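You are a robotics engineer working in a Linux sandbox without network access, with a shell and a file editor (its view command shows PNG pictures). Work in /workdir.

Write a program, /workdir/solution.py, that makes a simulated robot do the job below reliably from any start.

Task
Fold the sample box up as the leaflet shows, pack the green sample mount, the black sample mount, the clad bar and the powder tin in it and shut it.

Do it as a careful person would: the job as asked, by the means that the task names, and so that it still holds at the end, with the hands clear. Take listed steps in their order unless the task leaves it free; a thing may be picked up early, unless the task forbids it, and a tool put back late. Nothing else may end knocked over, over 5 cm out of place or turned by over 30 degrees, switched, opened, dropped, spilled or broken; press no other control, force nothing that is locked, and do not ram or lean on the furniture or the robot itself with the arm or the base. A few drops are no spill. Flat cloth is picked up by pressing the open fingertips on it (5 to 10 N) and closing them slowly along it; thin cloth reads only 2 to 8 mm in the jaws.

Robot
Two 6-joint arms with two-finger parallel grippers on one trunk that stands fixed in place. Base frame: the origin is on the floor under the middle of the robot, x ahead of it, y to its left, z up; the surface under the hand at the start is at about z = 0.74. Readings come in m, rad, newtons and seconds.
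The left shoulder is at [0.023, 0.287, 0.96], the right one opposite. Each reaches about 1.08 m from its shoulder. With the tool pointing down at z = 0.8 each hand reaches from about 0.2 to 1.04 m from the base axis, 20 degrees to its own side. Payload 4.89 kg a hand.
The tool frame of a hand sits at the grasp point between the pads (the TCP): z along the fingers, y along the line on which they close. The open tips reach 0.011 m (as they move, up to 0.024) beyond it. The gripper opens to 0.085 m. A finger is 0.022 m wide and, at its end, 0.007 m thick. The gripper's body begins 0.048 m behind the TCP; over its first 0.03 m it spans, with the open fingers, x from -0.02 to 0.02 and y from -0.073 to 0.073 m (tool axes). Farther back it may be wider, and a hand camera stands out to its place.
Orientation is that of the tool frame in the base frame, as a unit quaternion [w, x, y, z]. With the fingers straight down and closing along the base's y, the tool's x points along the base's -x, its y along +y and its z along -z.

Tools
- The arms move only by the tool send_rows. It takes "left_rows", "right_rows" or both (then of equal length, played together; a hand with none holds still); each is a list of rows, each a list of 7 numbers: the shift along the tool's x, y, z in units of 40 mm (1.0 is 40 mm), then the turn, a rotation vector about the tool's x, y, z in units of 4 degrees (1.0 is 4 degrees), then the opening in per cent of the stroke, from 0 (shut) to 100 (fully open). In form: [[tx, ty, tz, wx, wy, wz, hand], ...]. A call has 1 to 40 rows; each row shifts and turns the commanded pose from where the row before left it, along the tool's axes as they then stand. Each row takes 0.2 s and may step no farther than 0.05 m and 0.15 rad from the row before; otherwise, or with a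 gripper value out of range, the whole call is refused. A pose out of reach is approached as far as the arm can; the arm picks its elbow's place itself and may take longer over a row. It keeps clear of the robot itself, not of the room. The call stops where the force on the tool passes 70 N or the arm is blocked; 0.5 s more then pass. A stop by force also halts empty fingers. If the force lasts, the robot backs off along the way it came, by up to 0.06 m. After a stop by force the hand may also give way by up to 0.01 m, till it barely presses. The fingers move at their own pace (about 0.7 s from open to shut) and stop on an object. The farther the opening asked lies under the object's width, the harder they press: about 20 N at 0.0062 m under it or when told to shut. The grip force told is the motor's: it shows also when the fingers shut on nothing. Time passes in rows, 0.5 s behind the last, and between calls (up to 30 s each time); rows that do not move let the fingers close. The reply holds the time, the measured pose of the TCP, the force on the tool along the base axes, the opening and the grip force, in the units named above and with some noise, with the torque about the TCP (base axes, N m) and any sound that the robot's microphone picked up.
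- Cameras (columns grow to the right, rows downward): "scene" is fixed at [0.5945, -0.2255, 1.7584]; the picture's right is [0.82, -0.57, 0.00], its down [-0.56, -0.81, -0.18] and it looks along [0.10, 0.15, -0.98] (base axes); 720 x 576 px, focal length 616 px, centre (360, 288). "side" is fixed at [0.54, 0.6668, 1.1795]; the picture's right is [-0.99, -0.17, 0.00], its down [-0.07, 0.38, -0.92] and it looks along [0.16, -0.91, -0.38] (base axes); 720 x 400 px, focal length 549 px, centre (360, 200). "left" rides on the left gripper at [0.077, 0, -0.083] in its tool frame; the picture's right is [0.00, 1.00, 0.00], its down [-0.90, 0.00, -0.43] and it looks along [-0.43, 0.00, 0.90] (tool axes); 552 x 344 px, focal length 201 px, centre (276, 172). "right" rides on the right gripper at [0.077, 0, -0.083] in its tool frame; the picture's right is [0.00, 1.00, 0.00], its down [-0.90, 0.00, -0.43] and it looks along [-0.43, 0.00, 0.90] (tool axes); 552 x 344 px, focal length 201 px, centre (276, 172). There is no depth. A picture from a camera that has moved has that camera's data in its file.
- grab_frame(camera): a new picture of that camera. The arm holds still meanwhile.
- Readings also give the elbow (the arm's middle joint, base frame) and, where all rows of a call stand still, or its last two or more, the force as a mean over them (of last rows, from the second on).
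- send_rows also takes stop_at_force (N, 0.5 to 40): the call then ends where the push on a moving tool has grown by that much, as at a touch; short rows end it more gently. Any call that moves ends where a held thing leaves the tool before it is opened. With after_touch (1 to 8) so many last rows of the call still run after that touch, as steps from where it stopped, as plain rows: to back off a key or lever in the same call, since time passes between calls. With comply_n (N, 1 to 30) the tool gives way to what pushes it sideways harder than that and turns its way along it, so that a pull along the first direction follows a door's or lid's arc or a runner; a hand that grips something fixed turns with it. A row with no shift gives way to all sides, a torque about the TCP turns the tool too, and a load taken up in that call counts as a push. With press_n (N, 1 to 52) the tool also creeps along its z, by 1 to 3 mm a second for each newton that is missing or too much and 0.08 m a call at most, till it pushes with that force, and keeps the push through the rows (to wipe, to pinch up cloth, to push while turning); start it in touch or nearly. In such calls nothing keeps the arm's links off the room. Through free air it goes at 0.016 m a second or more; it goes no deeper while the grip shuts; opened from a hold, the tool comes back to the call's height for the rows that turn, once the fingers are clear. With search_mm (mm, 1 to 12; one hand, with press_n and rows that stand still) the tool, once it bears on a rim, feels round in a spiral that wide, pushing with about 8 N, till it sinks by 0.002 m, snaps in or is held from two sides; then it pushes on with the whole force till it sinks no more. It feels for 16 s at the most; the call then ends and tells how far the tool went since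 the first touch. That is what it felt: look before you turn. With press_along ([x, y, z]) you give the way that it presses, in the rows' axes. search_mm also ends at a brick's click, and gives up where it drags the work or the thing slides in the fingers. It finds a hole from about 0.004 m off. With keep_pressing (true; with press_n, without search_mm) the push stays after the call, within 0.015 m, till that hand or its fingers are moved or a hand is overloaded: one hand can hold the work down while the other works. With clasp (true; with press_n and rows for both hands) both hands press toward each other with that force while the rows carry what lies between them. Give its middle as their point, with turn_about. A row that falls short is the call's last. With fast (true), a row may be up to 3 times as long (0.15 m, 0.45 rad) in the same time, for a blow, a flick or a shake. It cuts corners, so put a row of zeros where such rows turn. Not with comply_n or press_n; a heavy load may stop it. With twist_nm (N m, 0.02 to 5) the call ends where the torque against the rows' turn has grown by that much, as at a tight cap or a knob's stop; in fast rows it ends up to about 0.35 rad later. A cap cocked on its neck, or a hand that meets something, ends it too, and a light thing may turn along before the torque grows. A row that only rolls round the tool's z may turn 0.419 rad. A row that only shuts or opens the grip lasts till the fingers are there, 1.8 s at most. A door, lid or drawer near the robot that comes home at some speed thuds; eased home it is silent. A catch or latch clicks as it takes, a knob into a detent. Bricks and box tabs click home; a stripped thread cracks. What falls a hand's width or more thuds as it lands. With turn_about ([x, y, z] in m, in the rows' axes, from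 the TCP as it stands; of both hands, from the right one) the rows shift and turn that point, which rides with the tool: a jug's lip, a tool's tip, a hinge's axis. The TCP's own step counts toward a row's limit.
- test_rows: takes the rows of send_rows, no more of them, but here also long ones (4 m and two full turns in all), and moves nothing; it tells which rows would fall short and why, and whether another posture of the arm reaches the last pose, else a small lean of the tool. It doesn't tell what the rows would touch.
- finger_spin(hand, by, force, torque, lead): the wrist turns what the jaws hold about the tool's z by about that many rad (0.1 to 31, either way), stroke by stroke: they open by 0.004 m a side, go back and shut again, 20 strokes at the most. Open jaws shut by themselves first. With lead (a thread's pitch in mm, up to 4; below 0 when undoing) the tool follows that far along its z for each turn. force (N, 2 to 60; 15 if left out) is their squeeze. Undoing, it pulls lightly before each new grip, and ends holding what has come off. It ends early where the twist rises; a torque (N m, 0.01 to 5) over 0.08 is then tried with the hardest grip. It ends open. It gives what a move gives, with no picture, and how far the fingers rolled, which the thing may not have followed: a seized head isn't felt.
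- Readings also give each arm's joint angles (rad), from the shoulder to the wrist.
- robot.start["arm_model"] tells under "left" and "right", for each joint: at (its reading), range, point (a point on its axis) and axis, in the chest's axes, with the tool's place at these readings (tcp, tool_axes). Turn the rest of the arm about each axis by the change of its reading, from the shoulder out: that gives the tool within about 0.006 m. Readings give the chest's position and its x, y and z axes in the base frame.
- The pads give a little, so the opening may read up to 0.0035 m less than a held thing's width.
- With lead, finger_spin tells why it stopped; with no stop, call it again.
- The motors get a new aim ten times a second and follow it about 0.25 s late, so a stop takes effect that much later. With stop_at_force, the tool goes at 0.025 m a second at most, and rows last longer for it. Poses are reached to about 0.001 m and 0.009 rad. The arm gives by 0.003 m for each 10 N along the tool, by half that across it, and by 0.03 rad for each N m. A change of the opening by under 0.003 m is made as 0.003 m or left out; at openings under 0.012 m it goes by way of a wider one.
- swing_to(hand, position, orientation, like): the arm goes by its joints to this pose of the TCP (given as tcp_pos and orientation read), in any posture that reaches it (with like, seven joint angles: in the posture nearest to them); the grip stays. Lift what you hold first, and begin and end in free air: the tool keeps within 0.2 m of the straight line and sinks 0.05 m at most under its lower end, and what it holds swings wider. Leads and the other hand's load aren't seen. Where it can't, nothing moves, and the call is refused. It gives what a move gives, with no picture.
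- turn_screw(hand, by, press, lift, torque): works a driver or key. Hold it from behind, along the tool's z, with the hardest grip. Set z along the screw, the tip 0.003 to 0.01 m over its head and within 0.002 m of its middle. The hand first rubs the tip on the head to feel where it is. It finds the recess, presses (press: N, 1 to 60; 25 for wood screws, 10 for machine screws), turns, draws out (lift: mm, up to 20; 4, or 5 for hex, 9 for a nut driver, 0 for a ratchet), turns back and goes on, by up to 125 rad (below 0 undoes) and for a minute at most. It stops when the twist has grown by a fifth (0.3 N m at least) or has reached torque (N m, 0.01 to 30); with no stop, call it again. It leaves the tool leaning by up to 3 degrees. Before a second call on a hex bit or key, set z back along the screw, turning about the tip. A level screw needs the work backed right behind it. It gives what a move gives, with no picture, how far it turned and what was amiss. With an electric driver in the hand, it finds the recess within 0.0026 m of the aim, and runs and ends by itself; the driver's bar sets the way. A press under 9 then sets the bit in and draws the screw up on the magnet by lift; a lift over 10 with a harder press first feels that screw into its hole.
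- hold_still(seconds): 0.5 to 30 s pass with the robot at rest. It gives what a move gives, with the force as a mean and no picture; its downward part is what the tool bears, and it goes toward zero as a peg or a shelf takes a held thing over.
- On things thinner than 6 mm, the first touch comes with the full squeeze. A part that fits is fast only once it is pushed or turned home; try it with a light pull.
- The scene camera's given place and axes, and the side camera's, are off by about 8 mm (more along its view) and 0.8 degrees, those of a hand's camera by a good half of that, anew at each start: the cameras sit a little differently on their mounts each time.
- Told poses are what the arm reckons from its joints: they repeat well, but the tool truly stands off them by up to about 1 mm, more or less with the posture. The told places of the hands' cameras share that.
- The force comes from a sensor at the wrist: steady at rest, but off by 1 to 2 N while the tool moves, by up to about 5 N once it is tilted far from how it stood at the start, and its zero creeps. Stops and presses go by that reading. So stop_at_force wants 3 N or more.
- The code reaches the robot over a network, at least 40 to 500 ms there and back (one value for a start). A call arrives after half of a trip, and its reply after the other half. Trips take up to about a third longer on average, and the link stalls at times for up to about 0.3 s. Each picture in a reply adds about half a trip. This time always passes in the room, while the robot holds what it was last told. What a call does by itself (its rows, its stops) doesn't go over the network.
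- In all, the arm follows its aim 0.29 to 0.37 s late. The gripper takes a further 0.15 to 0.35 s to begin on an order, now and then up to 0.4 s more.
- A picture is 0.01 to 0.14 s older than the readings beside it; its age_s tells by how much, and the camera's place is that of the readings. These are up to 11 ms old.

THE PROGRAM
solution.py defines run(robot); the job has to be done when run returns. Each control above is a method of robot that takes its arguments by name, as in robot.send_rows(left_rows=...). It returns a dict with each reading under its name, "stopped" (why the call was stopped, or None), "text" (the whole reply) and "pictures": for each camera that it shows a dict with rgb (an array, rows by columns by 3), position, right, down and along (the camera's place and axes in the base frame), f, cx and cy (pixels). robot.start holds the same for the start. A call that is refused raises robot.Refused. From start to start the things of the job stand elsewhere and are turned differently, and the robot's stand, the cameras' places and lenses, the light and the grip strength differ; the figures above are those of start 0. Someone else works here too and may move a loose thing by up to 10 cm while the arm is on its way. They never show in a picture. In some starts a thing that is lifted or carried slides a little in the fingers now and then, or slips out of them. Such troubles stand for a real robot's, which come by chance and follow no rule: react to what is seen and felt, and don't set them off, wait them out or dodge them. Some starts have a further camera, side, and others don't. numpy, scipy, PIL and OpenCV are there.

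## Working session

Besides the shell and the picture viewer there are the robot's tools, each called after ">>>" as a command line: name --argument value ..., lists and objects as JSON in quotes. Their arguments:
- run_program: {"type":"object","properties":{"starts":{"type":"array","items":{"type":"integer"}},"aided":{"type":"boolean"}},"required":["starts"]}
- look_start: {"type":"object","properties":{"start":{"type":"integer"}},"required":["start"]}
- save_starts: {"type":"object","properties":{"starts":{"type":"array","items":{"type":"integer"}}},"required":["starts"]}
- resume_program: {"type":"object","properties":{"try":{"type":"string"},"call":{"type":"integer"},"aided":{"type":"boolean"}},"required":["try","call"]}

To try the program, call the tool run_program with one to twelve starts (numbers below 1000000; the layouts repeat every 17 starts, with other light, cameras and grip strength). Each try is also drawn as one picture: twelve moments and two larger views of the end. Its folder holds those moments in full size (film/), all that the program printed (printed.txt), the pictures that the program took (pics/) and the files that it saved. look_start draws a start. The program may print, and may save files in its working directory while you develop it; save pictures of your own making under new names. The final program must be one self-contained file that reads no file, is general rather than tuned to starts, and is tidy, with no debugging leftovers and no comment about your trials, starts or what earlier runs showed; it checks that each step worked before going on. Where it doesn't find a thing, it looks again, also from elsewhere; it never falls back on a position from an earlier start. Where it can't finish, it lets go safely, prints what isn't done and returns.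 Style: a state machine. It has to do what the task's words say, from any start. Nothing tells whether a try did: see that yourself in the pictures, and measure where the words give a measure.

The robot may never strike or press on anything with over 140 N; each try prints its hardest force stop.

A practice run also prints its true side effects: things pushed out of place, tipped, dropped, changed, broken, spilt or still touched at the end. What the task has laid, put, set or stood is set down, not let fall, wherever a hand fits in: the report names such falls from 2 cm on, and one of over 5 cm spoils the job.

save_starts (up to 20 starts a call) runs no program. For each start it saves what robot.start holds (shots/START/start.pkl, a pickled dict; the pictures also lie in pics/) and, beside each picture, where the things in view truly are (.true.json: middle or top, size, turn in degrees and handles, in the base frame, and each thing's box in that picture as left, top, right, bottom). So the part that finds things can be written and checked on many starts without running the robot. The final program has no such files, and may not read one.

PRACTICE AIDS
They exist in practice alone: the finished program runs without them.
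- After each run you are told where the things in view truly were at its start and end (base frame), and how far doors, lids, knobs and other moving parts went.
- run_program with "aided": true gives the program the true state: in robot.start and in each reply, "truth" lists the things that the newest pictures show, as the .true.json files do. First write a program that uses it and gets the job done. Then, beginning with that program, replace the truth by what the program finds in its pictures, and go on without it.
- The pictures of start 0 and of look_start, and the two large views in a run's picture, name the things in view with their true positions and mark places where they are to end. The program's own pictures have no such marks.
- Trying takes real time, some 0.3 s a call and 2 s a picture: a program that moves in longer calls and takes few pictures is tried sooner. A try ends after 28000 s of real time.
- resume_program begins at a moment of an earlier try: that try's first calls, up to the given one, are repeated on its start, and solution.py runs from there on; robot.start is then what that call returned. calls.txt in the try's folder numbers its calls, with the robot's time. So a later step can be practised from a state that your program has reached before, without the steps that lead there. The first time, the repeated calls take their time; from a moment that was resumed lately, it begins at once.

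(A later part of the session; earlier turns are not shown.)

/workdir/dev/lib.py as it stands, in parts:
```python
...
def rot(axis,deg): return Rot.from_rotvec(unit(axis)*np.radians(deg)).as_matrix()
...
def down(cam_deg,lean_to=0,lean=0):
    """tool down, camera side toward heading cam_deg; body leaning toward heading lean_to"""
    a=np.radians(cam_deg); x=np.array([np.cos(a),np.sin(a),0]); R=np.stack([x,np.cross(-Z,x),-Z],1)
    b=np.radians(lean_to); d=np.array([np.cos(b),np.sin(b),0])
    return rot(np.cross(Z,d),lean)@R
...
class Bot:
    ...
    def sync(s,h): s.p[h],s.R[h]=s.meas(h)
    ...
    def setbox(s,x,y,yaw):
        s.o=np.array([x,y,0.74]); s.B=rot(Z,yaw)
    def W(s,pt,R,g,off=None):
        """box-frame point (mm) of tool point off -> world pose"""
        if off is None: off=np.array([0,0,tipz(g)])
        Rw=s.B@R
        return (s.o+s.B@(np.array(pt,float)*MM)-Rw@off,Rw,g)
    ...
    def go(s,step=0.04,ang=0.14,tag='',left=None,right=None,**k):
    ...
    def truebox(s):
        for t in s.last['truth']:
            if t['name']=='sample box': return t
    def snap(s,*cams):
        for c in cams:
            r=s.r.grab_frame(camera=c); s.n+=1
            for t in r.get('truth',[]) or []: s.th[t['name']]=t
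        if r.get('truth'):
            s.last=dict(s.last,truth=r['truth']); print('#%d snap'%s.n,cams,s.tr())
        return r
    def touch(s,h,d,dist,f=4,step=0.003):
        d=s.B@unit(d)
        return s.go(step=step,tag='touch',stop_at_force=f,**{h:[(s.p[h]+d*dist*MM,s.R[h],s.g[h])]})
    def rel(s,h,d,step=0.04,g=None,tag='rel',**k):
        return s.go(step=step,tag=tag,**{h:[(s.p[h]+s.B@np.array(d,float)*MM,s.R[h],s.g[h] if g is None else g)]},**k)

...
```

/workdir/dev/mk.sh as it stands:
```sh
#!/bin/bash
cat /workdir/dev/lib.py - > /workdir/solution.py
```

View /workdir/pics/m.png

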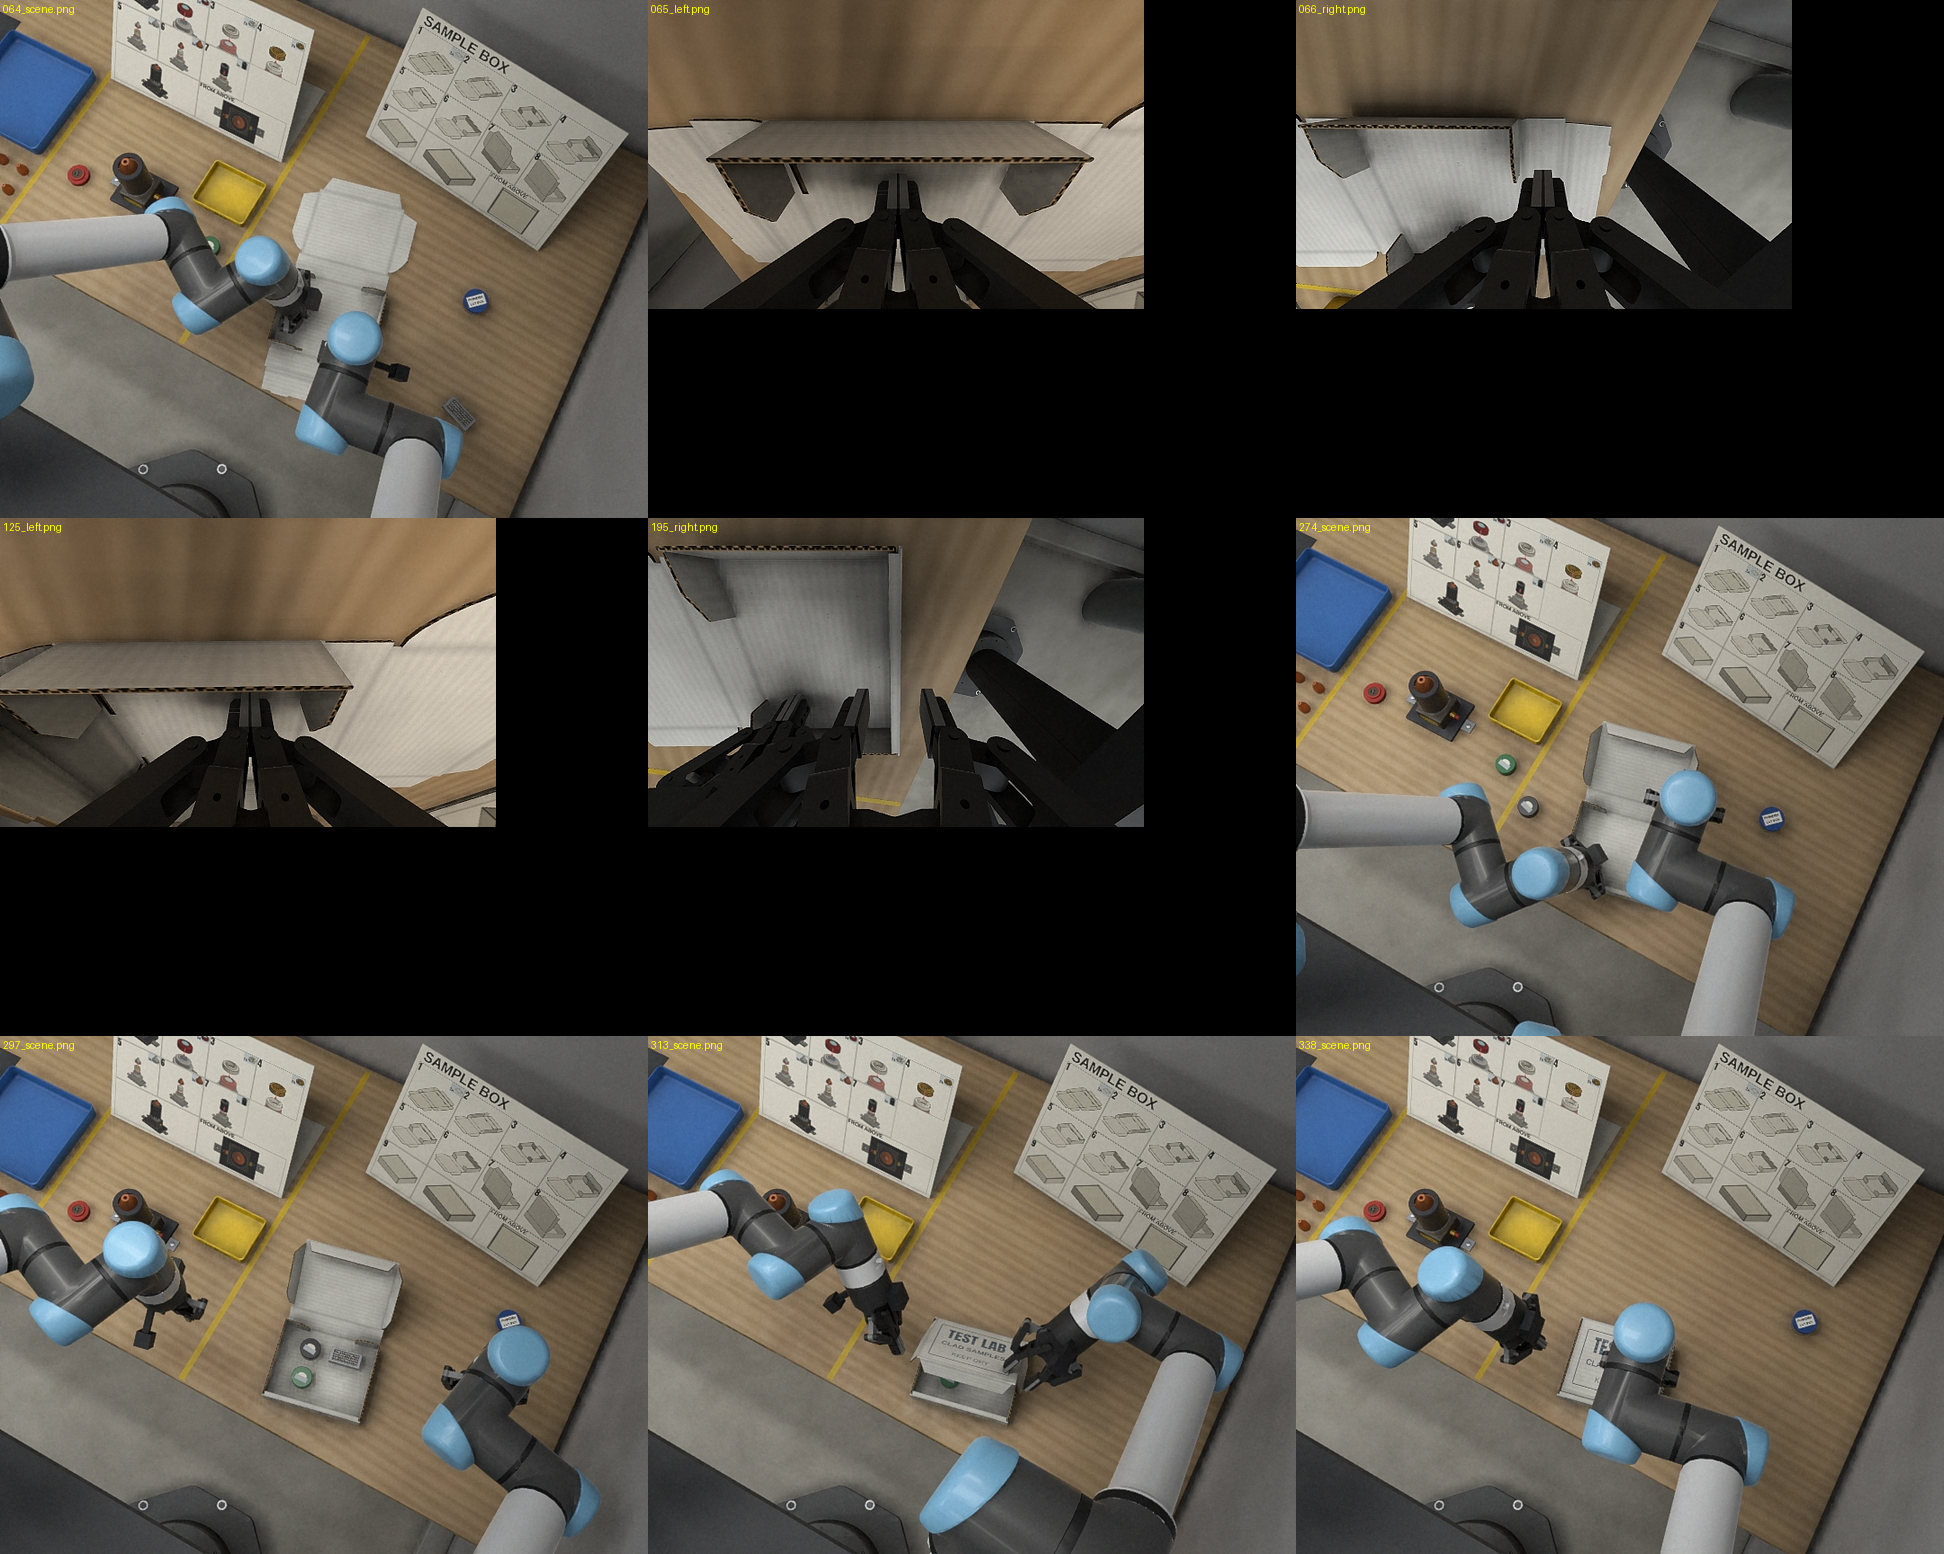

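```bash
cd /workdir; python3 - <<'E'
import pickle,numpy as np
np.set_printoptions(precision=3,suppress=True)
for i in range(17):
    s=pickle.load(open(f'shots/{i}/start.pkl','rb'))
    c=s['pictures']
    print(i,np.array(c['scene']['position']),round(c['scene']['f']),c['scene']['rgb'].shape[:2],round(c['left']['f']),round(c['right']['f']),np.array(s['left_tcp_pos']),np.array(s['right_tcp_pos']),np.round(s['left_orientation'],2),np.round(s['right_orientation'],2))
print(s.keys()); print({k:v for k,v in c['left'].items() if k!='rgb'})
E
dev/mk.sh <<'E'
def run(robot):
    b=Bot(robot)
    def up(h,y): 
        p=b.p[h].copy(); p[2]=max(p[2],1.0); return [(p,b.R[h],0),(np.array([0.33,y,1.0]),down(180),0)]
    b.go(left=up('left',0.42),right=up('right',-0.6))
    b.snap('scene'); t=b.truebox(); yaw=(t['yaw']+90+180)%360-180; c=t['centre']
    print(t)
    rev=abs(yaw)>90
    b.setbox(c[0],c[1],yaw); m=b.o+b.B@[0.062,0,0]
    b.setbox(m[0],m[1],yaw-180*np.sign(yaw) if rev else yaw)
    b.go(right=[b.W([-40,-40,130],down(-90,180,8),0)]); b.snap('right')
    b.go(right=[b.W([-90,0,130],down(180,180,5),0)]); b.snap('right')
    b.go(right=[b.W([-90,-250,170],down(180),0)],left=[b.W([-90,200,200],down(90,135,10),0),b.W([-80,60,140],down(90,135,15),0)]); b.snap('left')
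    b.go(left=[b.W([-120,20,140],down(180,135,15),0)]); b.snap('left')
    b.go(left=[b.W([-120,200,220],down(180),0),(np.array([0.33,0.42,1.0]),down(180),0)])
    b.snap('scene'); t=b.truebox(); yaw=(t['yaw']+90+180)%360-180; c=t['centre']; print(t)
    b.setbox(c[0],c[1],yaw)
    R=down(0 if rev else 180); h='right'
    b.go(right=[b.W([40,0,90],R,100),b.W([40,0,12],R,100)])
    b.touch(h,[0,0,-1],15,4)
    p,R0=b.p[h],b.R[h]
    sg=-1 if (yaw>0 and not rev) else 1
    for k,(d,a) in enumerate((((-0.0,0,0),10),((-0.03,0,0),20))):
        b.go(step=0.006,ang=0.04,tag='spin',press_n=6,right=[(p,b.R[h],100)]*3+[(p+d,rot(Z,sg*a)@R0,100)]*3); b.sync(h)
        b.snap('scene'); print(b.truebox())
    b.rel(h,[0,0,100]); b.snap('right')
E
```

```text
0 [ 0.595 -0.226  1.758] 616 (576, 720) 201 201 [0.54  0.149 1.062] [ 0.584 -0.368  0.994] [0. 0. 1. 0.] [0. 0. 1. 0.]
1 [0.355 0.034 2.007] 789 (576, 720) 201 201 [0.605 0.102 0.984] [ 0.663 -0.392  1.004] [0. 0. 1. 0.] [0. 0. 1. 0.]
2 [ 0.606 -0.196  1.773] 609 (576, 720) 201 201 [0.555 0.076 1.05 ] [ 0.418 -0.374  1.056] [0. 0. 1. 0.] [0. 0. 1. 0.]
3 [ 0.464 -0.233  1.736] 583 (576, 720) 201 201 [0.559 0.034 1.082] [ 0.414 -0.436  0.984] [0. 0. 1. 0.] [ 0.  0.  1. -0.]
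4 [ 0.355 -0.333  1.657] 686 (576, 720) 201 201 [0.645 0.048 0.983] [ 0.479 -0.441  1.024] [ 0. -0.  1. -0.] [0. 0. 1. 0.]
5 [ 0.447 -0.319  1.68 ] 641 (576, 720) 201 201 [0.559 0.045 1.074] [ 0.444 -0.342  0.987] [0. 0. 1. 0.] [ 0. -0.  1.  0.]
6 [ 0.515 -0.332  1.738] 542 (576, 720) 201 201 [0.666 0.039 0.974] [ 0.532 -0.5    1.006] [ 0. -0.  1.  0.] [0. 0. 1. 0.]
7 [ 0.522 -0.093  1.825] 510 (576, 720) 201 201 [0.549 0.112 1.03 ] [ 0.537 -0.395  1.034] [0. 0. 1. 0.] [ 0. -0.  1. -0.]
8 [ 0.304 -0.281  2.075] 791 (576, 720) 201 201 [0.549 0.115 1.054] [ 0.449 -0.335  1.013] [0. 0. 1. 0.] [0. 0. 1. 0.]
9 [ 0.51  -0.075  1.74 ] 611 (576, 720) 201 201 [0.654 0.125 0.993] [ 0.616 -0.397  1.067] [0. 0. 1. 0.] [0. 0. 1. 0.]
10 [ 0.368 -0.289  1.715] 671 (576, 720) 201 201 [ 0.473 -0.038  0.996] [ 0.375 -0.417  1.059] [ 0.  0.  1. -0.] [-0.  0.  1.  0.]
11 [ 0.477 -0.221  1.767] 479 (576, 720) 201 201 [ 0.559 -0.037  0.994] [ 0.523 -0.462  1.029] [ 0. -0.  1.  0.] [0. 0. 1. 0.]
12 [ 0.368 -0.163  1.724] 634 (576, 720) 201 201 [0.551 0.102 0.995] [ 0.652 -0.463  1.04 ] [-0. -0.  1.  0.] [0. 0. 1. 0.]
13 [ 0.509 -0.11   1.74 ] 506 (576, 720) 201 201 [0.551 0.1   1.062] [ 0.484 -0.429  1.006] [0. 0. 1. 0.] [0. 0. 1. 0.]
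14 [ 0.515 -0.284  1.744] 564 (576, 720) 201 201 [0.664 0.015 0.999] [ 0.617 -0.495  1.038] [-0. -0.  1.  0.] [0. 0. 1. 0.]
15 [ 0.627 -0.233  1.818] 658 (576, 720) 201 201 [0.56  0.017 1.046] [ 0.449 -0.403  1.064] [0. 0. 1. 0.] [ 0.  0.  1. -0.]
16 [ 0.401 -0.264  1.712] 754 (576, 720) 201 201 [0.643 0.068 0.999] [ 0.432 -0.356  1.023] [0. 0. 1. 0.] [0. 0. 1. 0.]
dict_keys(['stopped', 'text', 'clock', 'left_tcp_pos', 'left_orientation', 'left_contact_force', 'left_wrist_torque', 'left_opening', 'left_gripper_force', 'left_joint angles', 'left_elbow', 'right_tcp_pos', 'right_orientation', 'right_contact_force', 'right_wrist_torque', 'right_opening', 'right_gripper_force', 'right_joint angles', 'right_elbow', 'chest position', 'chest axes', 'pictures', 'arm_model'])
{'position': array([0.566, 0.068, 1.081]), 'right': array([ 0.002,  1.   , -0.001]), 'down': array([ 0.902, -0.001,  0.431]), 'along': array([ 0.431, -0.001, -0.902]), 'f': 200.7, 'cx': 276.0, 'cy': 172.0, 'age_s': 0.096}
```

>>> run_program --starts '[2,4,9,13]' --aided true

```text
start 2: the program ran to its end; ended at 37 s after 20 calls; force stops 0; side effects: none; picture: runs/036_start2/film.png
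truly, at the start (base frame, m): sample box middle [0.758, -0.214, 0.741], turned -112.0 degrees; green sample mount middle [0.767, 0.147, 0.75], turned 20.0 degrees; sample box inside top [0.759, -0.214, 0.743], turned -112.0 degrees; black sample mount middle [0.692, -0.015, 0.75], turned -55.0 degrees; clad bar middle [0.674, -0.387, 0.749], turned -23.0 degrees; powder tin middle [0.852, -0.468, 0.752], turned -11.0 degrees; outer cone middle [0.78, 0.265, 0.876], turned -90.0 degrees; union nut middle [0.78, 0.265, 0.839], turned -90.0 degrees; sample box left front ear middle [0.71, -0.074, 0.741], turned to 0.0 degrees (shut 90.0, open 0.0); sample box right front ear middle [0.625, -0.279, 0.741], turned to 0.0 degrees (shut 90.0, open 0.0); sample box inner wall middle [0.627, -0.16, 0.741], turned to 0.0 degrees (shut 90.0, open 0.0); sample box wall top middle [0.647, -0.168, 0.741], turned to 0.0 degrees (shut 90.0, open 0.0); sample box front wall middle [0.669, -0.177, 0.741], turned to -0.0 degrees (shut 90.0, open 0.0); scrap tray middle [0.86, 0.11, 0.752], turned -90.0 degrees; sample box left side middle [0.8, -0.111, 0.741], turned to 0.0 degrees (shut 90.0, open 0.0); sample box right side middle [0.715, -0.316, 0.741], turned to 0.0 degrees (shut 90.0, open 0.0)
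truly, at the end (base frame, m): sample box middle [0.734, -0.217, 0.741], turned -108.0 degrees; green sample mount middle [0.767, 0.147, 0.75], turned 20.0 degrees; sample box inside top [0.736, -0.218, 0.743], turned -108.0 degrees; black sample mount middle [0.692, -0.015, 0.75], turned -55.0 degrees; clad bar middle [0.674, -0.387, 0.749], turned -23.0 degrees; powder tin middle [0.852, -0.468, 0.752], turned -11.0 degrees; sample box back wall middle [0.826, -0.246, 0.742], turned to 0.0 degrees (shut 90.0, open 0.0); sample box right side middle [0.701, -0.323, 0.742], turned to 0.1 degrees (shut 90.0, open 0.0); sample box left side middle [0.768, -0.111, 0.742], turned to 0.1 degrees (shut 90.0, open 0.0); sample box right back ear middle [0.792, -0.352, 0.742], turned to 0.1 degrees (shut 90.0, open 0.0); sample box front wall middle [0.643, -0.188, 0.742], turned to 0.1 degrees (shut 90.0, open 0.0); sample box left back ear middle [0.859, -0.141, 0.742], turned to 0.1 degrees (shut 90.0, open 0.0); sample box wall top middle [0.621, -0.181, 0.742], turned to -0.0 degrees (shut 90.0, open 0.0); sample box lid middle [0.913, -0.274, 0.742], turned to -0.0 degrees (shut 90.0, open 0.0); sample box right front ear middle [0.608, -0.293, 0.742], turned to 0.0 degrees (shut 90.0, open 0.0); sample box left front ear middle [0.675, -0.082, 0.742], turned to -0.0 degrees (shut 90.0, open 0.0)
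truly, parts that move: sample box left front ear turns from 90 (shut) to 0 (open) degrees: 0 at the start, 0 to 0 on the way, -0 at the end; sample box right front ear turns from 90 (shut) to 0 (open) degrees: 0 at the start, 0 to 0 on the way, 0 at the end; sample box inner wall turns from 90 (shut) to 0 (open) degrees: 0 at the start, 0 to 0 on the way, 0 at the end; sample box wall top turns from 90 (shut) to 0 (open) degrees: 0 at the start, 0 to 0 on the way, -0 at the end; sample box front wall turns from 90 (shut) to 0 (open) degrees: -0 at the start, -0 to 0.1 on the way, 0.1 at the end; sample box left side turns from 90 (shut) to 0 (open) degrees: 0 at the start, 0 to 0.1 on the way, 0.1 at the end; sample box right side turns from 90 (shut) to 0 (open) degrees: 0 at the start, 0 to 0.1 on the way, 0.1 at the end; sample box back wall turns from 90 (shut) to 0 (open) degrees: -0 at the start, -0 to -0 on the way, 0 at the end
#1  | l tip [330.2 421.1 974.8] e [ 0.2  1.2 -1. ] 0.4 F [-0.3 -0.3 -0.5] o 0.0/24 | r tip [ 331.7 -593.   975.5] e [ 2.1  8.2 -0.3] 3.1 F [12.5 31.9 -1.9] o 0.0/26 T [ 758. -214.  741.] -112 0
#2 snap ('scene',) T 
{'name': 'sample box', 'centre': [0.758, -0.214, 0.741], 'size': [0.183, 0.153, 0.003], 'yaw': -112.0, 'tilt': 0, 'foot_top_z': [0.74, 0.743]}
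#3  | r tip [-40.  -40.7 129.3] e [ 0.1 -0.7 -0.7] 0.3 F [ 0.6 -0.7  0.2] o 0.0/26 T [-62.  -0.   1.] -112 0
#4 snap ('right',) T 
#5  | r tip [-89.9  -0.1 129.9] e [ 0.1 -0.2 -0.1] 0.1 F [ 0.1 -0.4  0. ] o 0.0/26 T 
#6 snap ('right',) T 
#7  | l tip [-80.7  59.8 139.3] e [-0.6 -0.3 -0.7] 0.2 F [-0.5 -0.7 -0.3] o 0.0/24 | r tip [ -90.5 -250.5  169.6] e [-0.5 -0.4 -0.4] 0.3 F [-0.1 -0.3  0.4] o 0.0/26 T 
#8 snap ('left',) T 
#9  | l tip [-120.2   20.1  139.8] e [-0.3  0.  -0.2] 0.3 F [-0.3 -0.2 -0.4] o 0.0/24 T 
#10 snap ('left',) T 
#11  | l tip [-696.7  427.4  236. ] e [-0.4 -0.1  0.2] 0.0 F [-0.2 -0.4 -0.3] o 0.0/24 T 
#12 snap ('scene',) T 
{'name': 'sample box', 'centre': [0.758, -0.214, 0.741], 'size': [0.183, 0.153, 0.003], 'yaw': -112.0, 'tilt': 0, 'foot_top_z': [0.74, 0.743]}
#13  | r tip [39.9 -0.  12.1] e [-0.1 -0.   0.1] 0.1 F [ 0.  -0.3  0.5] o 85.1/0 T [0. 0. 1.] -112 0
#14 touch | r tip [39.8 -0.4  3.6] e [-0.2 -0.4  6.6] 0.2 F [ 0.  -0.5  1.3] o 85.1/0 stopped in row 5 (right hand): the force on the tool changed T 
#15 spin | r tip [40.1 -0.1  3.5] e [ 0.3  0.3 -0.1] 0.4 F [-0.5 -0.3  6. ] o 85.1/0 T 
#16 snap ('scene',) T 
{'name': 'sample box', 'centre': [0.758, -0.214, 0.741], 'size': [0.183, 0.153, 0.003], 'yaw': -112.0, 'tilt': 0, 'foot_top_z': [0.74, 0.743]}
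#17 spin | r tip [ 12.8 -11.9   3.6] e [ 0.8 -0.2  0. ] 0.2 F [2.3 1.2 5.8] o 85.1/0 T [-20. -11.   1.] -108 0
#18 snap ('scene',) T 
{'name': 'sample box', 'centre': [0.735, -0.217, 0.741], 'size': [0.183, 0.153, 0.003], 'yaw': -108.0, 'tilt': 0, 'foot_top_z': [0.74, 0.743]}
#19 rel | r tip [ 12.  -12.5 100.7] e [-0.7 -0.6 -2.9] 0.2 F [-0.1 -0.4  0.3] o 85.1/0 T [-21. -12.   1.] -108 0
#20 snap ('right',) T

start 4: the program ran to its end; ended at 35 s after 20 calls; force stops 1, the hardest at 70 N; side effects: none; picture: runs/036_start4/film.png
truly, at the start (base frame, m): sample box middle [0.664, -0.212, 0.742], turned 88.0 degrees; green sample mount middle [0.588, 0.11, 0.75], turned 97.0 degrees; sample box inside top [0.663, -0.212, 0.743], turned 88.0 degrees; black sample mount middle [0.634, -0.017, 0.75], turned -150.0 degrees; clad bar middle [0.612, -0.418, 0.749], turned -68.0 degrees; powder tin middle [0.741, -0.423, 0.752], turned -152.0 degrees; outer cone middle [0.63, 0.265, 0.876], turned -90.0 degrees; scrap tray middle [0.71, 0.11, 0.752], turned -90.0 degrees; union nut middle [0.63, 0.265, 0.839], turned -90.0 degrees; sample box right side middle [0.667, -0.101, 0.742], turned to -0.0 degrees (shut 90.0, open 0.0); sample box right back ear middle [0.572, -0.098, 0.742], turned to 0.0 degrees (shut 90.0, open 0.0); sample box right front ear middle [0.765, -0.104, 0.742], turned to -0.0 degrees (shut 90.0, open 0.0); sample box left lid wing middle [0.472, -0.308, 0.741], turned to 0.0 degrees (shut 90.0, open 0.0); sample box left back ear middle [0.566, -0.32, 0.742], turned to 0.0 degrees (shut 90.0, open 0.0); sample box right lid wing middle [0.477, -0.105, 0.741], turned to 0.0 degrees (shut 90.0, open 0.0); sample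 box left side middle [0.661, -0.323, 0.742], turned to -0.0 degrees (shut 90.0, open 0.0)
truly, at the end (base frame, m): sample box middle [0.648, -0.209, 0.741], turned 91.0 degrees; green sample mount middle [0.588, 0.11, 0.75], turned 97.0 degrees; sample box inside top [0.646, -0.209, 0.743], turned 91.0 degrees; black sample mount middle [0.634, -0.017, 0.75], turned -150.0 degrees; clad bar middle [0.612, -0.418, 0.749], turned -68.0 degrees; powder tin middle [0.741, -0.423, 0.752], turned -152.0 degrees; sample box back wall middle [0.551, -0.211, 0.742], turned to 0.0 degrees (shut 90.0, open 0.0); sample box right back ear middle [0.55, -0.1, 0.742], turned to 0.2 degrees (shut 90.0, open 0.0); sample box left back ear middle [0.555, -0.322, 0.742], turned to 0.1 degrees (shut 90.0, open 0.0); sample box right side middle [0.645, -0.097, 0.742], turned to 0.2 degrees (shut 90.0, open 0.0); sample box left side middle [0.65, -0.32, 0.742], turned to 0.1 degrees (shut 90.0, open 0.0); sample box lid middle [0.46, -0.213, 0.742], turned to -0.0 degrees (shut 90.0, open 0.0); sample box front wall middle [0.744, -0.206, 0.742], turned to 0.1 degrees (shut 90.0, open 0.0); sample box right lid wing middle [0.456, -0.111, 0.742], turned to 0.0 degrees (shut 90.0, open 0.0); sample box left lid wing middle [0.46, -0.315, 0.742], turned to 0.0 degrees (shut 90.0, open 0.0); sample box wall top middle [0.767, -0.206, 0.742], turned to -0.0 degrees (shut 90.0, open 0.0)
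truly, parts that move: sample box right side turns from 90 (shut) to 0 (open) degrees: -0 at the start, -0 to 0.2 on the way, 0.2 at the end; sample box right back ear turns from 90 (shut) to 0 (open) degrees: 0 at the start, 0 to 0.2 on the way, 0.2 at the end; sample box right front ear turns from 90 (shut) to 0 (open) degrees: -0 at the start, -0 to -0 on the way, -0 at the end; sample box left lid wing turns from 90 (shut) to 0 (open) degrees: 0 at the start, 0 to 0 on the way, 0 at the end; sample box left back ear turns from 90 (shut) to 0 (open) degrees: 0 at the start, 0 to 0.1 on the way, 0.1 at the end; sample box right lid wing turns from 90 (shut) to 0 (open) degrees: 0 at the start, 0 to 0 on the way, 0 at the end; sample box left side turns from 90 (shut) to 0 (open) degrees: -0 at the start, -0 to 0.1 on the way, 0.1 at the end; sample box back wall turns from 90 (shut) to 0 (open) degrees: -0.1 at the start, -0.1 to -0 on the way, 0 at the end
7.4 -208.4   -0.8] 0.3 F [-0.4 -0.1 -0.2] o 0.0/15 | r tip [ 340.6 -587.2  976.3] e [10.4 12.8  0.5] 0.6 F [-0.1  0.   0.2] o 4.9/1 stops so far: 1, the hardest at 70 N stopped in row 9 (right hand): the force on the tool passed  T [ 664. -212.  742.] 88 0
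#2 snap ('scene',) T 
{'name': 'sample box', 'centre': [0.664, -0.212, 0.742], 'size': [0.183, 0.153, 0.003], 'yaw': 88.0, 'tilt': 0, 'foot_top_z': [0.74, 0.743]}
#3  | r tip [-40.7 -39.8 132.8] e [-0.5  0.1  2.8] 0.5 F [-0.2  0.2  0.4] o 0.0/0 stops so far: 1, the hardest at 70 N T [62. -0.  2.] 88 0
#4 snap ('right',) T 
#5  | r tip [-90.3   0.1 133.7] e [-0.3 -0.1  3.7] 0.6 F [0.2 0.3 0.2] o 0.0/0 stops so far: 1, the hardest at 70 N T 
#6 snap ('right',) T 
#7  | l tip [-80.1  58.2 140.8] e [-0.  -1.9  0.8] 0.5 F [0.5 0.  0. ] o 0.0/15 | r tip [ -90.3 -250.1  171.7] e [-0.3 -0.3  1.7] 0.5 F [-0.   0.1 -0.1] o 0.0/0 stops so far: 1, the hardest at 70 N T 
#8 snap ('left',) T 
#9  | l tip [-119.7   17.7  141. ] e [ 0.1 -2.3  1. ] 0.3 F [ 0.9 -0.1 -0.4] o 0.0/14 stops so far: 1, the hardest at 70 N T 
#10 snap ('left',) T 
#11  | l tip [-293.7  617.3  235.6] e [ 0.1 -2.7 -0.2] 0.4 F [-0.3 -0.2  0.2] o 0.0/15 stops so far: 1, the hardest at 70 N T 
#12 snap ('scene',) T 
{'name': 'sample box', 'centre': [0.664, -0.212, 0.742], 'size': [0.183, 0.153, 0.003], 'yaw': 88.0, 'tilt': 0, 'foot_top_z': [0.74, 0.743]}
#13  | r tip [41.1 -2.2 15.4] e [ 1.1 -2.2  3.4] 0.4 F [-0.3  0.2  0.4] o 85.1/0 stops so far: 1, the hardest at 70 N T [0. 0. 2.] 88 0
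#14 touch | r tip [40.9 -1.9  3.1] e [ 0.9 -1.9  6.1] 0.3 F [-0.3 -0.5  0.5] o 85.1/0 stops so far: 1, the hardest at 70 N stopped in row 5 (right hand): the force on the tool changed T [0. 0. 1.] 88 0
#15 spin | r tip [40.2 -1.8  2.4] e [-0.7  0.2 -0.7] 0.2 F [2.2 0.8 7.3] o 85.8/0 stops so far: 1, the hardest at 70 N T [-3. -2.  1.] 89 0
#16 snap ('scene',) T 
{'name': 'sample box', 'centre': [0.667, -0.21, 0.741], 'size': [0.183, 0.153, 0.003], 'yaw': 89.0, 'tilt': 0, 'foot_top_z': [0.74, 0.743]}
#17 spin | r tip [69.8 -1.1  2.5] e [-1.1 -0.2 -0.6] 0.3 F [-1.8  0.1  6.2] o 85.8/0 stops so far: 1, the hardest at 70 N T [16. -3.  1.] 91 0
#18 snap ('scene',) T 
{'name': 'sample box', 'centre': [0.648, -0.208, 0.741], 'size': [0.183, 0.153, 0.003], 'yaw': 91.0, 'tilt': 0, 'foot_top_z': [0.74, 0.743]}
#19 rel | r tip [ 71.2  -0.1 100.1] e [ 1.4  1.  -2.4] 0.5 F [-0.1  0.2 -0.2] o 85.1/0 stops so far: 1, the hardest at 70 N T [16. -2.  1.] 91 0
#20 snap ('right',) T

start 9: the program ran to its end; ended at 33 s after 20 calls; force stops 0; side effects: none; picture: runs/036_start9/film.png
truly, at the start (base frame, m): sample box middle [0.664, -0.183, 0.741], turned -120.0 degrees; green sample mount middle [0.681, 0.133, 0.75], turned 155.0 degrees; sample box inside top [0.665, -0.184, 0.743], turned -120.0 degrees; black sample mount middle [0.72, 0.017, 0.75], turned 121.0 degrees; clad bar middle [0.635, -0.487, 0.749], turned 34.0 degrees; powder tin middle [0.598, -0.376, 0.752], turned 55.0 degrees; outer cone middle [0.73, 0.315, 0.876], turned -90.0 degrees; union nut middle [0.73, 0.315, 0.839], turned -90.0 degrees; scrap tray middle [0.81, 0.16, 0.752], turned -90.0 degrees; sample box left front ear middle [0.634, -0.039, 0.741], turned to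 0.0 degrees (shut 90.0, open 0.0); sample box left side middle [0.719, -0.087, 0.741], turned to 0.0 degrees (shut 90.0, open 0.0); sample box right back ear middle [0.692, -0.327, 0.741], turned to 0.0 degrees (shut 90.0, open 0.0); sample box right side middle [0.609, -0.28, 0.741], turned to 0.0 degrees (shut 90.0, open 0.0); sample box inner wall middle [0.54, -0.113, 0.741], turned to 0.0 degrees (shut 90.0, open 0.0); sample box right lid wing middle [0.778, -0.365, 0.741], turned to 0.0 degrees (shut 90.0, open 0.0); sample box wall top middle [0.56, -0.124, 0.741], turned to 0.0 degrees (shut 90.0, open 0.0)
truly, at the end (base frame, m): sample box middle [0.638, -0.186, 0.741], turned -114.0 degrees; green sample mount middle [0.681, 0.133, 0.75], turned 155.0 degrees; sample box inside top [0.639, -0.187, 0.743], turned -114.0 degrees; black sample mount middle [0.72, 0.017, 0.75], turned 121.0 degrees; clad bar middle [0.635, -0.487, 0.749], turned 34.0 degrees; powder tin middle [0.598, -0.376, 0.752], turned 55.0 degrees; sample box back wall middle [0.726, -0.225, 0.742], turned to 0.0 degrees (shut 90.0, open 0.0); sample box right side middle [0.593, -0.288, 0.742], turned to 0.1 degrees (shut 90.0, open 0.0); sample box left side middle [0.682, -0.085, 0.742], turned to 0.1 degrees (shut 90.0, open 0.0); sample box right back ear middle [0.681, -0.326, 0.742], turned to 0.2 degrees (shut 90.0, open 0.0); sample box front wall middle [0.55, -0.148, 0.742], turned to 0.0 degrees (shut 90.0, open 0.0); sample box left back ear middle [0.77, -0.123, 0.742], turned to 0.1 degrees (shut 90.0, open 0.0); sample box wall top middle [0.529, -0.139, 0.742], turned to -0.0 degrees (shut 90.0, open 0.0); sample box lid middle [0.809, -0.262, 0.742], turned to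 -0.0 degrees (shut 90.0, open 0.0); sample box right front ear middle [0.504, -0.249, 0.742], turned to 0.0 degrees (shut 90.0, open 0.0); sample box left front ear middle [0.593, -0.046, 0.742], turned to 0.0 degrees (shut 90.0, open 0.0)
truly, parts that move: sample box left front ear turns from 90 (shut) to 0 (open) degrees: 0 at the start, 0 to 0 on the way, 0 at the end; sample box left side turns from 90 (shut) to 0 (open) degrees: 0 at the start, 0 to 0.1 on the way, 0.1 at the end; sample box right back ear turns from 90 (shut) to 0 (open) degrees: 0 at the start, 0 to 0.2 on the way, 0.2 at the end; sample box right side turns from 90 (shut) to 0 (open) degrees: 0 at the start, 0 to 0.1 on the way, 0.1 at the end; sample box inner wall turns from 90 (shut) to 0 (open) degrees: 0 at the start, 0 to 0 on the way, 0 at the end; sample box right lid wing turns from 90 (shut) to 0 (open) degrees: 0 at the start, 0 to 0 on the way, 0 at the end; sample box wall top turns from 90 (shut) to 0 (open) degrees: 0 at the start, 0 to 0 on the way, -0 at the end; sample box right front ear turns from 90 (shut) to 0 (open) degrees: 0 at the start, 0 to 0 on the way, 0 at the end
#1  | l tip [574.2 199.5 975.4] e [ 244.1 -220.4   -0.4] 0.4 F [ 1.6 -1.  -0.7] o 0.0/29 | r tip [ 535.3 -453.9 1022.3] e [205.2 146.   46.5] 0.4 F [ 0.6  0.  -0.3] o 0.0/31 the right forearm leant on something, up to 34 N stops so far: 1 stopped in row 6 (right hand): the arm was blocked; the comm T [ 664. -183.  741.] -120 0
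#2 snap ('scene',) T 
{'name': 'sample box', 'centre': [0.664, -0.183, 0.741], 'size': [0.183, 0.153, 0.003], 'yaw': -120.0, 'tilt': 0, 'foot_top_z': [0.74, 0.743]}
#3  | r tip [-41.8 -40.9 130.8] e [-1.8 -0.7  0.8] 0.4 F [-0.6 -0.2  0.3] o 0.0/30 the right forearm leant on something, up to 9 N stops so far: 1 T [-62.  -0.   1.] -120 0
#4 snap ('right',) T 
#5  | r tip [-91.8  -0.8 131. ] e [-1.8 -0.7  1. ] 0.5 F [-0.3 -0.1 -0.4] o 0.0/30 stops so far: 1 T 
#6 snap ('right',) T 
#7  | l tip [-74.6  56.3 142.2] e [ 5.4 -3.9  2.2] 0.5 F [-0.8 -0.   0.7] o 0.0/29 | r tip [ -91.4 -251.1  171.4] e [-1.5 -1.   1.4] 0.2 F [-0.2 -0.1 -0.2] o 0.0/30 stops so far: 1 T 
#8 snap ('left',) T 
#9  | l tip [-115.3   16.   141.5] e [ 4.7 -4.   1.5] 0.3 F [-0.2 -0.1 -0.1] o 0.0/30 stops so far: 1 T 
#10 snap ('left',) T 
#11  | l tip [-646.3  353.7  235. ] e [ 6.4 -1.4 -0.8] 0.3 F [ 0.5  0.5 -0.3] o 0.0/29 stops so far: 1 T 
#12 snap ('scene',) T 
{'name': 'sample box', 'centre': [0.664, -0.183, 0.741], 'size': [0.183, 0.153, 0.003], 'yaw': -120.0, 'tilt': 0, 'foot_top_z': [0.74, 0.743]}
#13  | r tip [38.3 -0.6 12.9] e [-1.7 -0.6  0.9] 0.3 F [-0.5 -0.2 -0.1] o 85.1/0 stops so far: 1 T [0. 0. 1.] -120 0
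#14 touch | r tip [38.5 -0.8  2.7] e [-1.5 -0.7  5.7] 0.2 F [-0.2 -0.2  1.1] o 85.1/0 stops so far: 1 stopped in row 5 (right hand): the force on the tool changed T 
#15 spin | r tip [38.5 -0.5  2.5] e [-0.1  0.2 -0.2] 0.5 F [-1.3  1.   6.4] o 85.5/1 stops so far: 1 T [ 1. -1.  1.] -119 0
#16 snap ('scene',) T 
{'name': 'sample box', 'centre': [0.664, -0.184, 0.741], 'size': [0.183, 0.153, 0.003], 'yaw': -119.0, 'tilt': 0, 'foot_top_z': [0.74, 0.743]}
#17 spin | r tip [ 13.6 -15.9   2.5] e [ 1.1 -0.1 -0.2] 0.3 F [1.9 0.7 5. ] o 85.5/0 stops so far: 1 T [-21. -16.   1.] -114 0
#18 snap ('scene',) T 
{'name': 'sample box', 'centre': [0.638, -0.186, 0.741], 'size': [0.183, 0.153, 0.003], 'yaw': -114.0, 'tilt': 0, 'foot_top_z': [0.74, 0.743]}
#19 rel | r tip [ 12.7 -16.6  99.8] e [-0.9 -0.8 -2.7] 0.2 F [-0.7 -0.6  0.2] o 85.1/0 stops so far: 1 T 
#20 snap ('right',) T

start 13: the program ran to its end; ended at 38 s after 20 calls; force stops 0; side effects: none; picture: runs/036_start13/film.png
truly, at the start (base frame, m): sample box middle [0.713, -0.14, 0.741], turned -87.0 degrees; green sample mount middle [0.618, 0.032, 0.75], turned 40.0 degrees; sample box inside top [0.714, -0.14, 0.743], turned -87.0 degrees; black sample mount middle [0.835, 0.038, 0.75], turned -58.0 degrees; clad bar middle [0.58, -0.363, 0.749], turned 102.0 degrees; powder tin middle [0.741, -0.411, 0.752], turned 127.0 degrees; outer cone middle [0.73, 0.315, 0.876], turned -90.0 degrees; sample box right front ear middle [0.621, -0.256, 0.741], turned to 0.0 degrees (shut 90.0, open 0.0); sample box left front ear middle [0.61, -0.034, 0.741], turned to 0.0 degrees (shut 90.0, open 0.0); union nut middle [0.73, 0.315, 0.839], turned -90.0 degrees; sample box left side middle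 [0.708, -0.029, 0.741], turned to 0.0 degrees (shut 90.0, open 0.0); sample box right side middle [0.718, -0.251, 0.741], turned to 0.0 degrees (shut 90.0, open 0.0); sample box inner wall middle [0.571, -0.147, 0.741], turned to 0.0 degrees (shut 90.0, open 0.0); sample box wall top middle [0.594, -0.146, 0.741], turned to 0.0 degrees (shut 90.0, open 0.0); sample box front wall middle [0.617, -0.145, 0.741], turned to -0.0 degrees (shut 90.0, open 0.0); scrap tray middle [0.81, 0.16, 0.752], turned -90.0 degrees
truly, at the end (base frame, m): sample box middle [0.691, -0.138, 0.741], turned -91.0 degrees; green sample mount middle [0.618, 0.032, 0.75], turned 40.0 degrees; sample box inside top [0.693, -0.138, 0.743], turned -91.0 degrees; black sample mount middle [0.835, 0.038, 0.75], turned -58.0 degrees; clad bar middle [0.58, -0.363, 0.749], turned 102.0 degrees; powder tin middle [0.741, -0.411, 0.752], turned 127.0 degrees; sample box back wall middle [0.788, -0.138, 0.742], turned to 0.0 degrees (shut 90.0, open 0.0); sample box right side middle [0.69, -0.249, 0.742], turned to 0.1 degrees (shut 90.0, open 0.0); sample box left side middle [0.692, -0.026, 0.742], turned to 0.1 degrees (shut 90.0, open 0.0); sample box front wall middle [0.595, -0.137, 0.742], turned to 0.0 degrees (shut 90.0, open 0.0); sample box right back ear middle [0.786, -0.249, 0.742], turned to 0.2 degrees (shut 90.0, open 0.0); sample box left back ear middle [0.788, -0.028, 0.742], turned to 0.1 degrees (shut 90.0, open 0.0); sample box wall top middle [0.572, -0.136, 0.742], turned to -0.0 degrees (shut 90.0, open 0.0); sample box lid middle [0.879, -0.139, 0.742], turned to -0.0 degrees (shut 90.0, open 0.0); sample box right front ear middle [0.593, -0.248, 0.742], turned to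 -0.0 degrees (shut 90.0, open 0.0); sample box left front ear middle [0.595, -0.026, 0.742], turned to -0.0 degrees (shut 90.0, open 0.0)
truly, parts that move: sample box right front ear turns from 90 (shut) to 0 (open) degrees: 0 at the start, 0 to 0 on the way, -0 at the end; sample box left front ear turns from 90 (shut) to 0 (open) degrees: 0 at the start, 0 to 0 on the way, -0 at the end; sample box left side turns from 90 (shut) to 0 (open) degrees: 0 at the start, 0 to 0.1 on the way, 0.1 at the end; sample box right side turns from 90 (shut) to 0 (open) degrees: 0 at the start, 0 to 0.1 on the way, 0.1 at the end; sample box inner wall turns from 90 (shut) to 0 (open) degrees: 0 at the start, 0 to 0 on the way, 0 at the end; sample box wall top turns from 90 (shut) to 0 (open) degrees: 0 at the start, 0 to 0 on the way, -0 at the end; sample box front wall turns from 90 (shut) to 0 (open) degrees: -0 at the start, -0 to -0 on the way, 0 at the end; sample box back wall turns from 90 (shut) to 0 (open) degrees: -0 at the start, -0 to -0 on the way, 0 at the end
#1  | l tip [ 516.3  151.4 1028.7] e [ 186.3 -268.5   52.9] 0.3 F [0.2 0.2 0.3] o 0.0/33 | r tip [ 446.4 -471.2  980.8] e [116.3 128.7   5. ] 0.6 F [-0.2  0.3  0.6] o 0.0/29 the right forearm leant on something, up to 34 N stops so far: 1 stopped in row 5 (right hand): the arm was blocked; the comm T [ 713. -140.  741.] -87 0
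#2 snap ('scene',) T 
{'name': 'sample box', 'centre': [0.713, -0.14, 0.741], 'size': [0.183, 0.153, 0.003], 'yaw': -87.0, 'tilt': 0, 'foot_top_z': [0.74, 0.743]}
#3  | r tip [-40.7 -40.9 128.2] e [-0.6 -0.9 -1.8] 0.1 F [-0.8  0.3  1. ] o 0.0/30 the right forearm leant on something, up to 18 N stops so far: 1 T [-62.   0.   1.] -87 0
#4 snap ('right',) T 
#5  | r tip [-90.7  -0.3 128.5] e [-0.6 -0.3 -1.5] 0.1 F [-0.  -0.1  1.3] o 0.0/30 stops so far: 1 T 
#6 snap ('right',) T 
#7  | l tip [-79.4  56.3 140.3] e [ 0.7 -3.7  0.3] 0.3 F [0.8 0.2 0.8] o 0.0/33 | r tip [ -91.2 -251.2  169.2] e [-1.1 -1.2 -0.8] 0.3 F [-0.1  0.6  0.4] o 0.0/30 stops so far: 1 T 
#8 snap ('left',) T 
#9  | l tip [-119.3   17.1  140.4] e [ 0.8 -2.9  0.4] 0.3 F [0.8 0.1 0. ] o 0.0/33 stops so far: 1 T 
#10 snap ('left',) T 
#11  | l tip [-414.5  575.5  235. ] e [ 0.6 -3.7 -0.8] 0.3 F [ 1.6  0.4 -0.4] o 0.0/33 stops so far: 1 T 
#12 snap ('scene',) T 
{'name': 'sample box', 'centre': [0.713, -0.14, 0.741], 'size': [0.183, 0.153, 0.003], 'yaw': -87.0, 'tilt': 0, 'foot_top_z': [0.74, 0.743]}
#13  | r tip [39.3 -0.5 10.8] e [-0.7 -0.5 -1.2] 0.4 F [ 0.5 -0.6  0.3] o 85.3/0 stops so far: 1 T [0. 0. 1.] -87 0
#14 touch | r tip [39.3 -0.6  2.5] e [-0.7 -0.6  5.5] 0.3 F [-0.5 -0.5  2.1] o 85.3/0 stops so far: 1 stopped in row 5 (right hand): the force on the tool changed T 
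#15 spin | r tip [39.8 -0.8  2.5] e [ 0.5 -0.2  0. ] 0.3 F [0.8 1.7 6.5] o 85.5/0 stops so far: 1 T 
#16 snap ('scene',) T 
{'name': 'sample box', 'centre': [0.713, -0.14, 0.741], 'size': [0.183, 0.153, 0.003], 'yaw': -87.0, 'tilt': 0, 'foot_top_z': [0.74, 0.743]}
#17 spin | r tip [9.2 1.  2.4] e [-0.1  0.  -0.1] 0.2 F [2.1 0.5 7.5] o 85.5/0 stops so far: 1 T [-21.   4.   1.] -91 0
#18 snap ('scene',) T 
{'name': 'sample box', 'centre': [0.692, -0.137, 0.741], 'size': [0.183, 0.153, 0.003], 'yaw': -91.0, 'tilt': 0, 'foot_top_z': [0.74, 0.743]}
#19 rel | r tip [ 8.5  1.  99.7] e [-0.7  0.  -2.7] 0.2 F [-0.5 -0.1  0.8] o 85.3/0 stops so far: 1 T [-22.   3.   1.] -91 0
#20 snap ('right',) T
```

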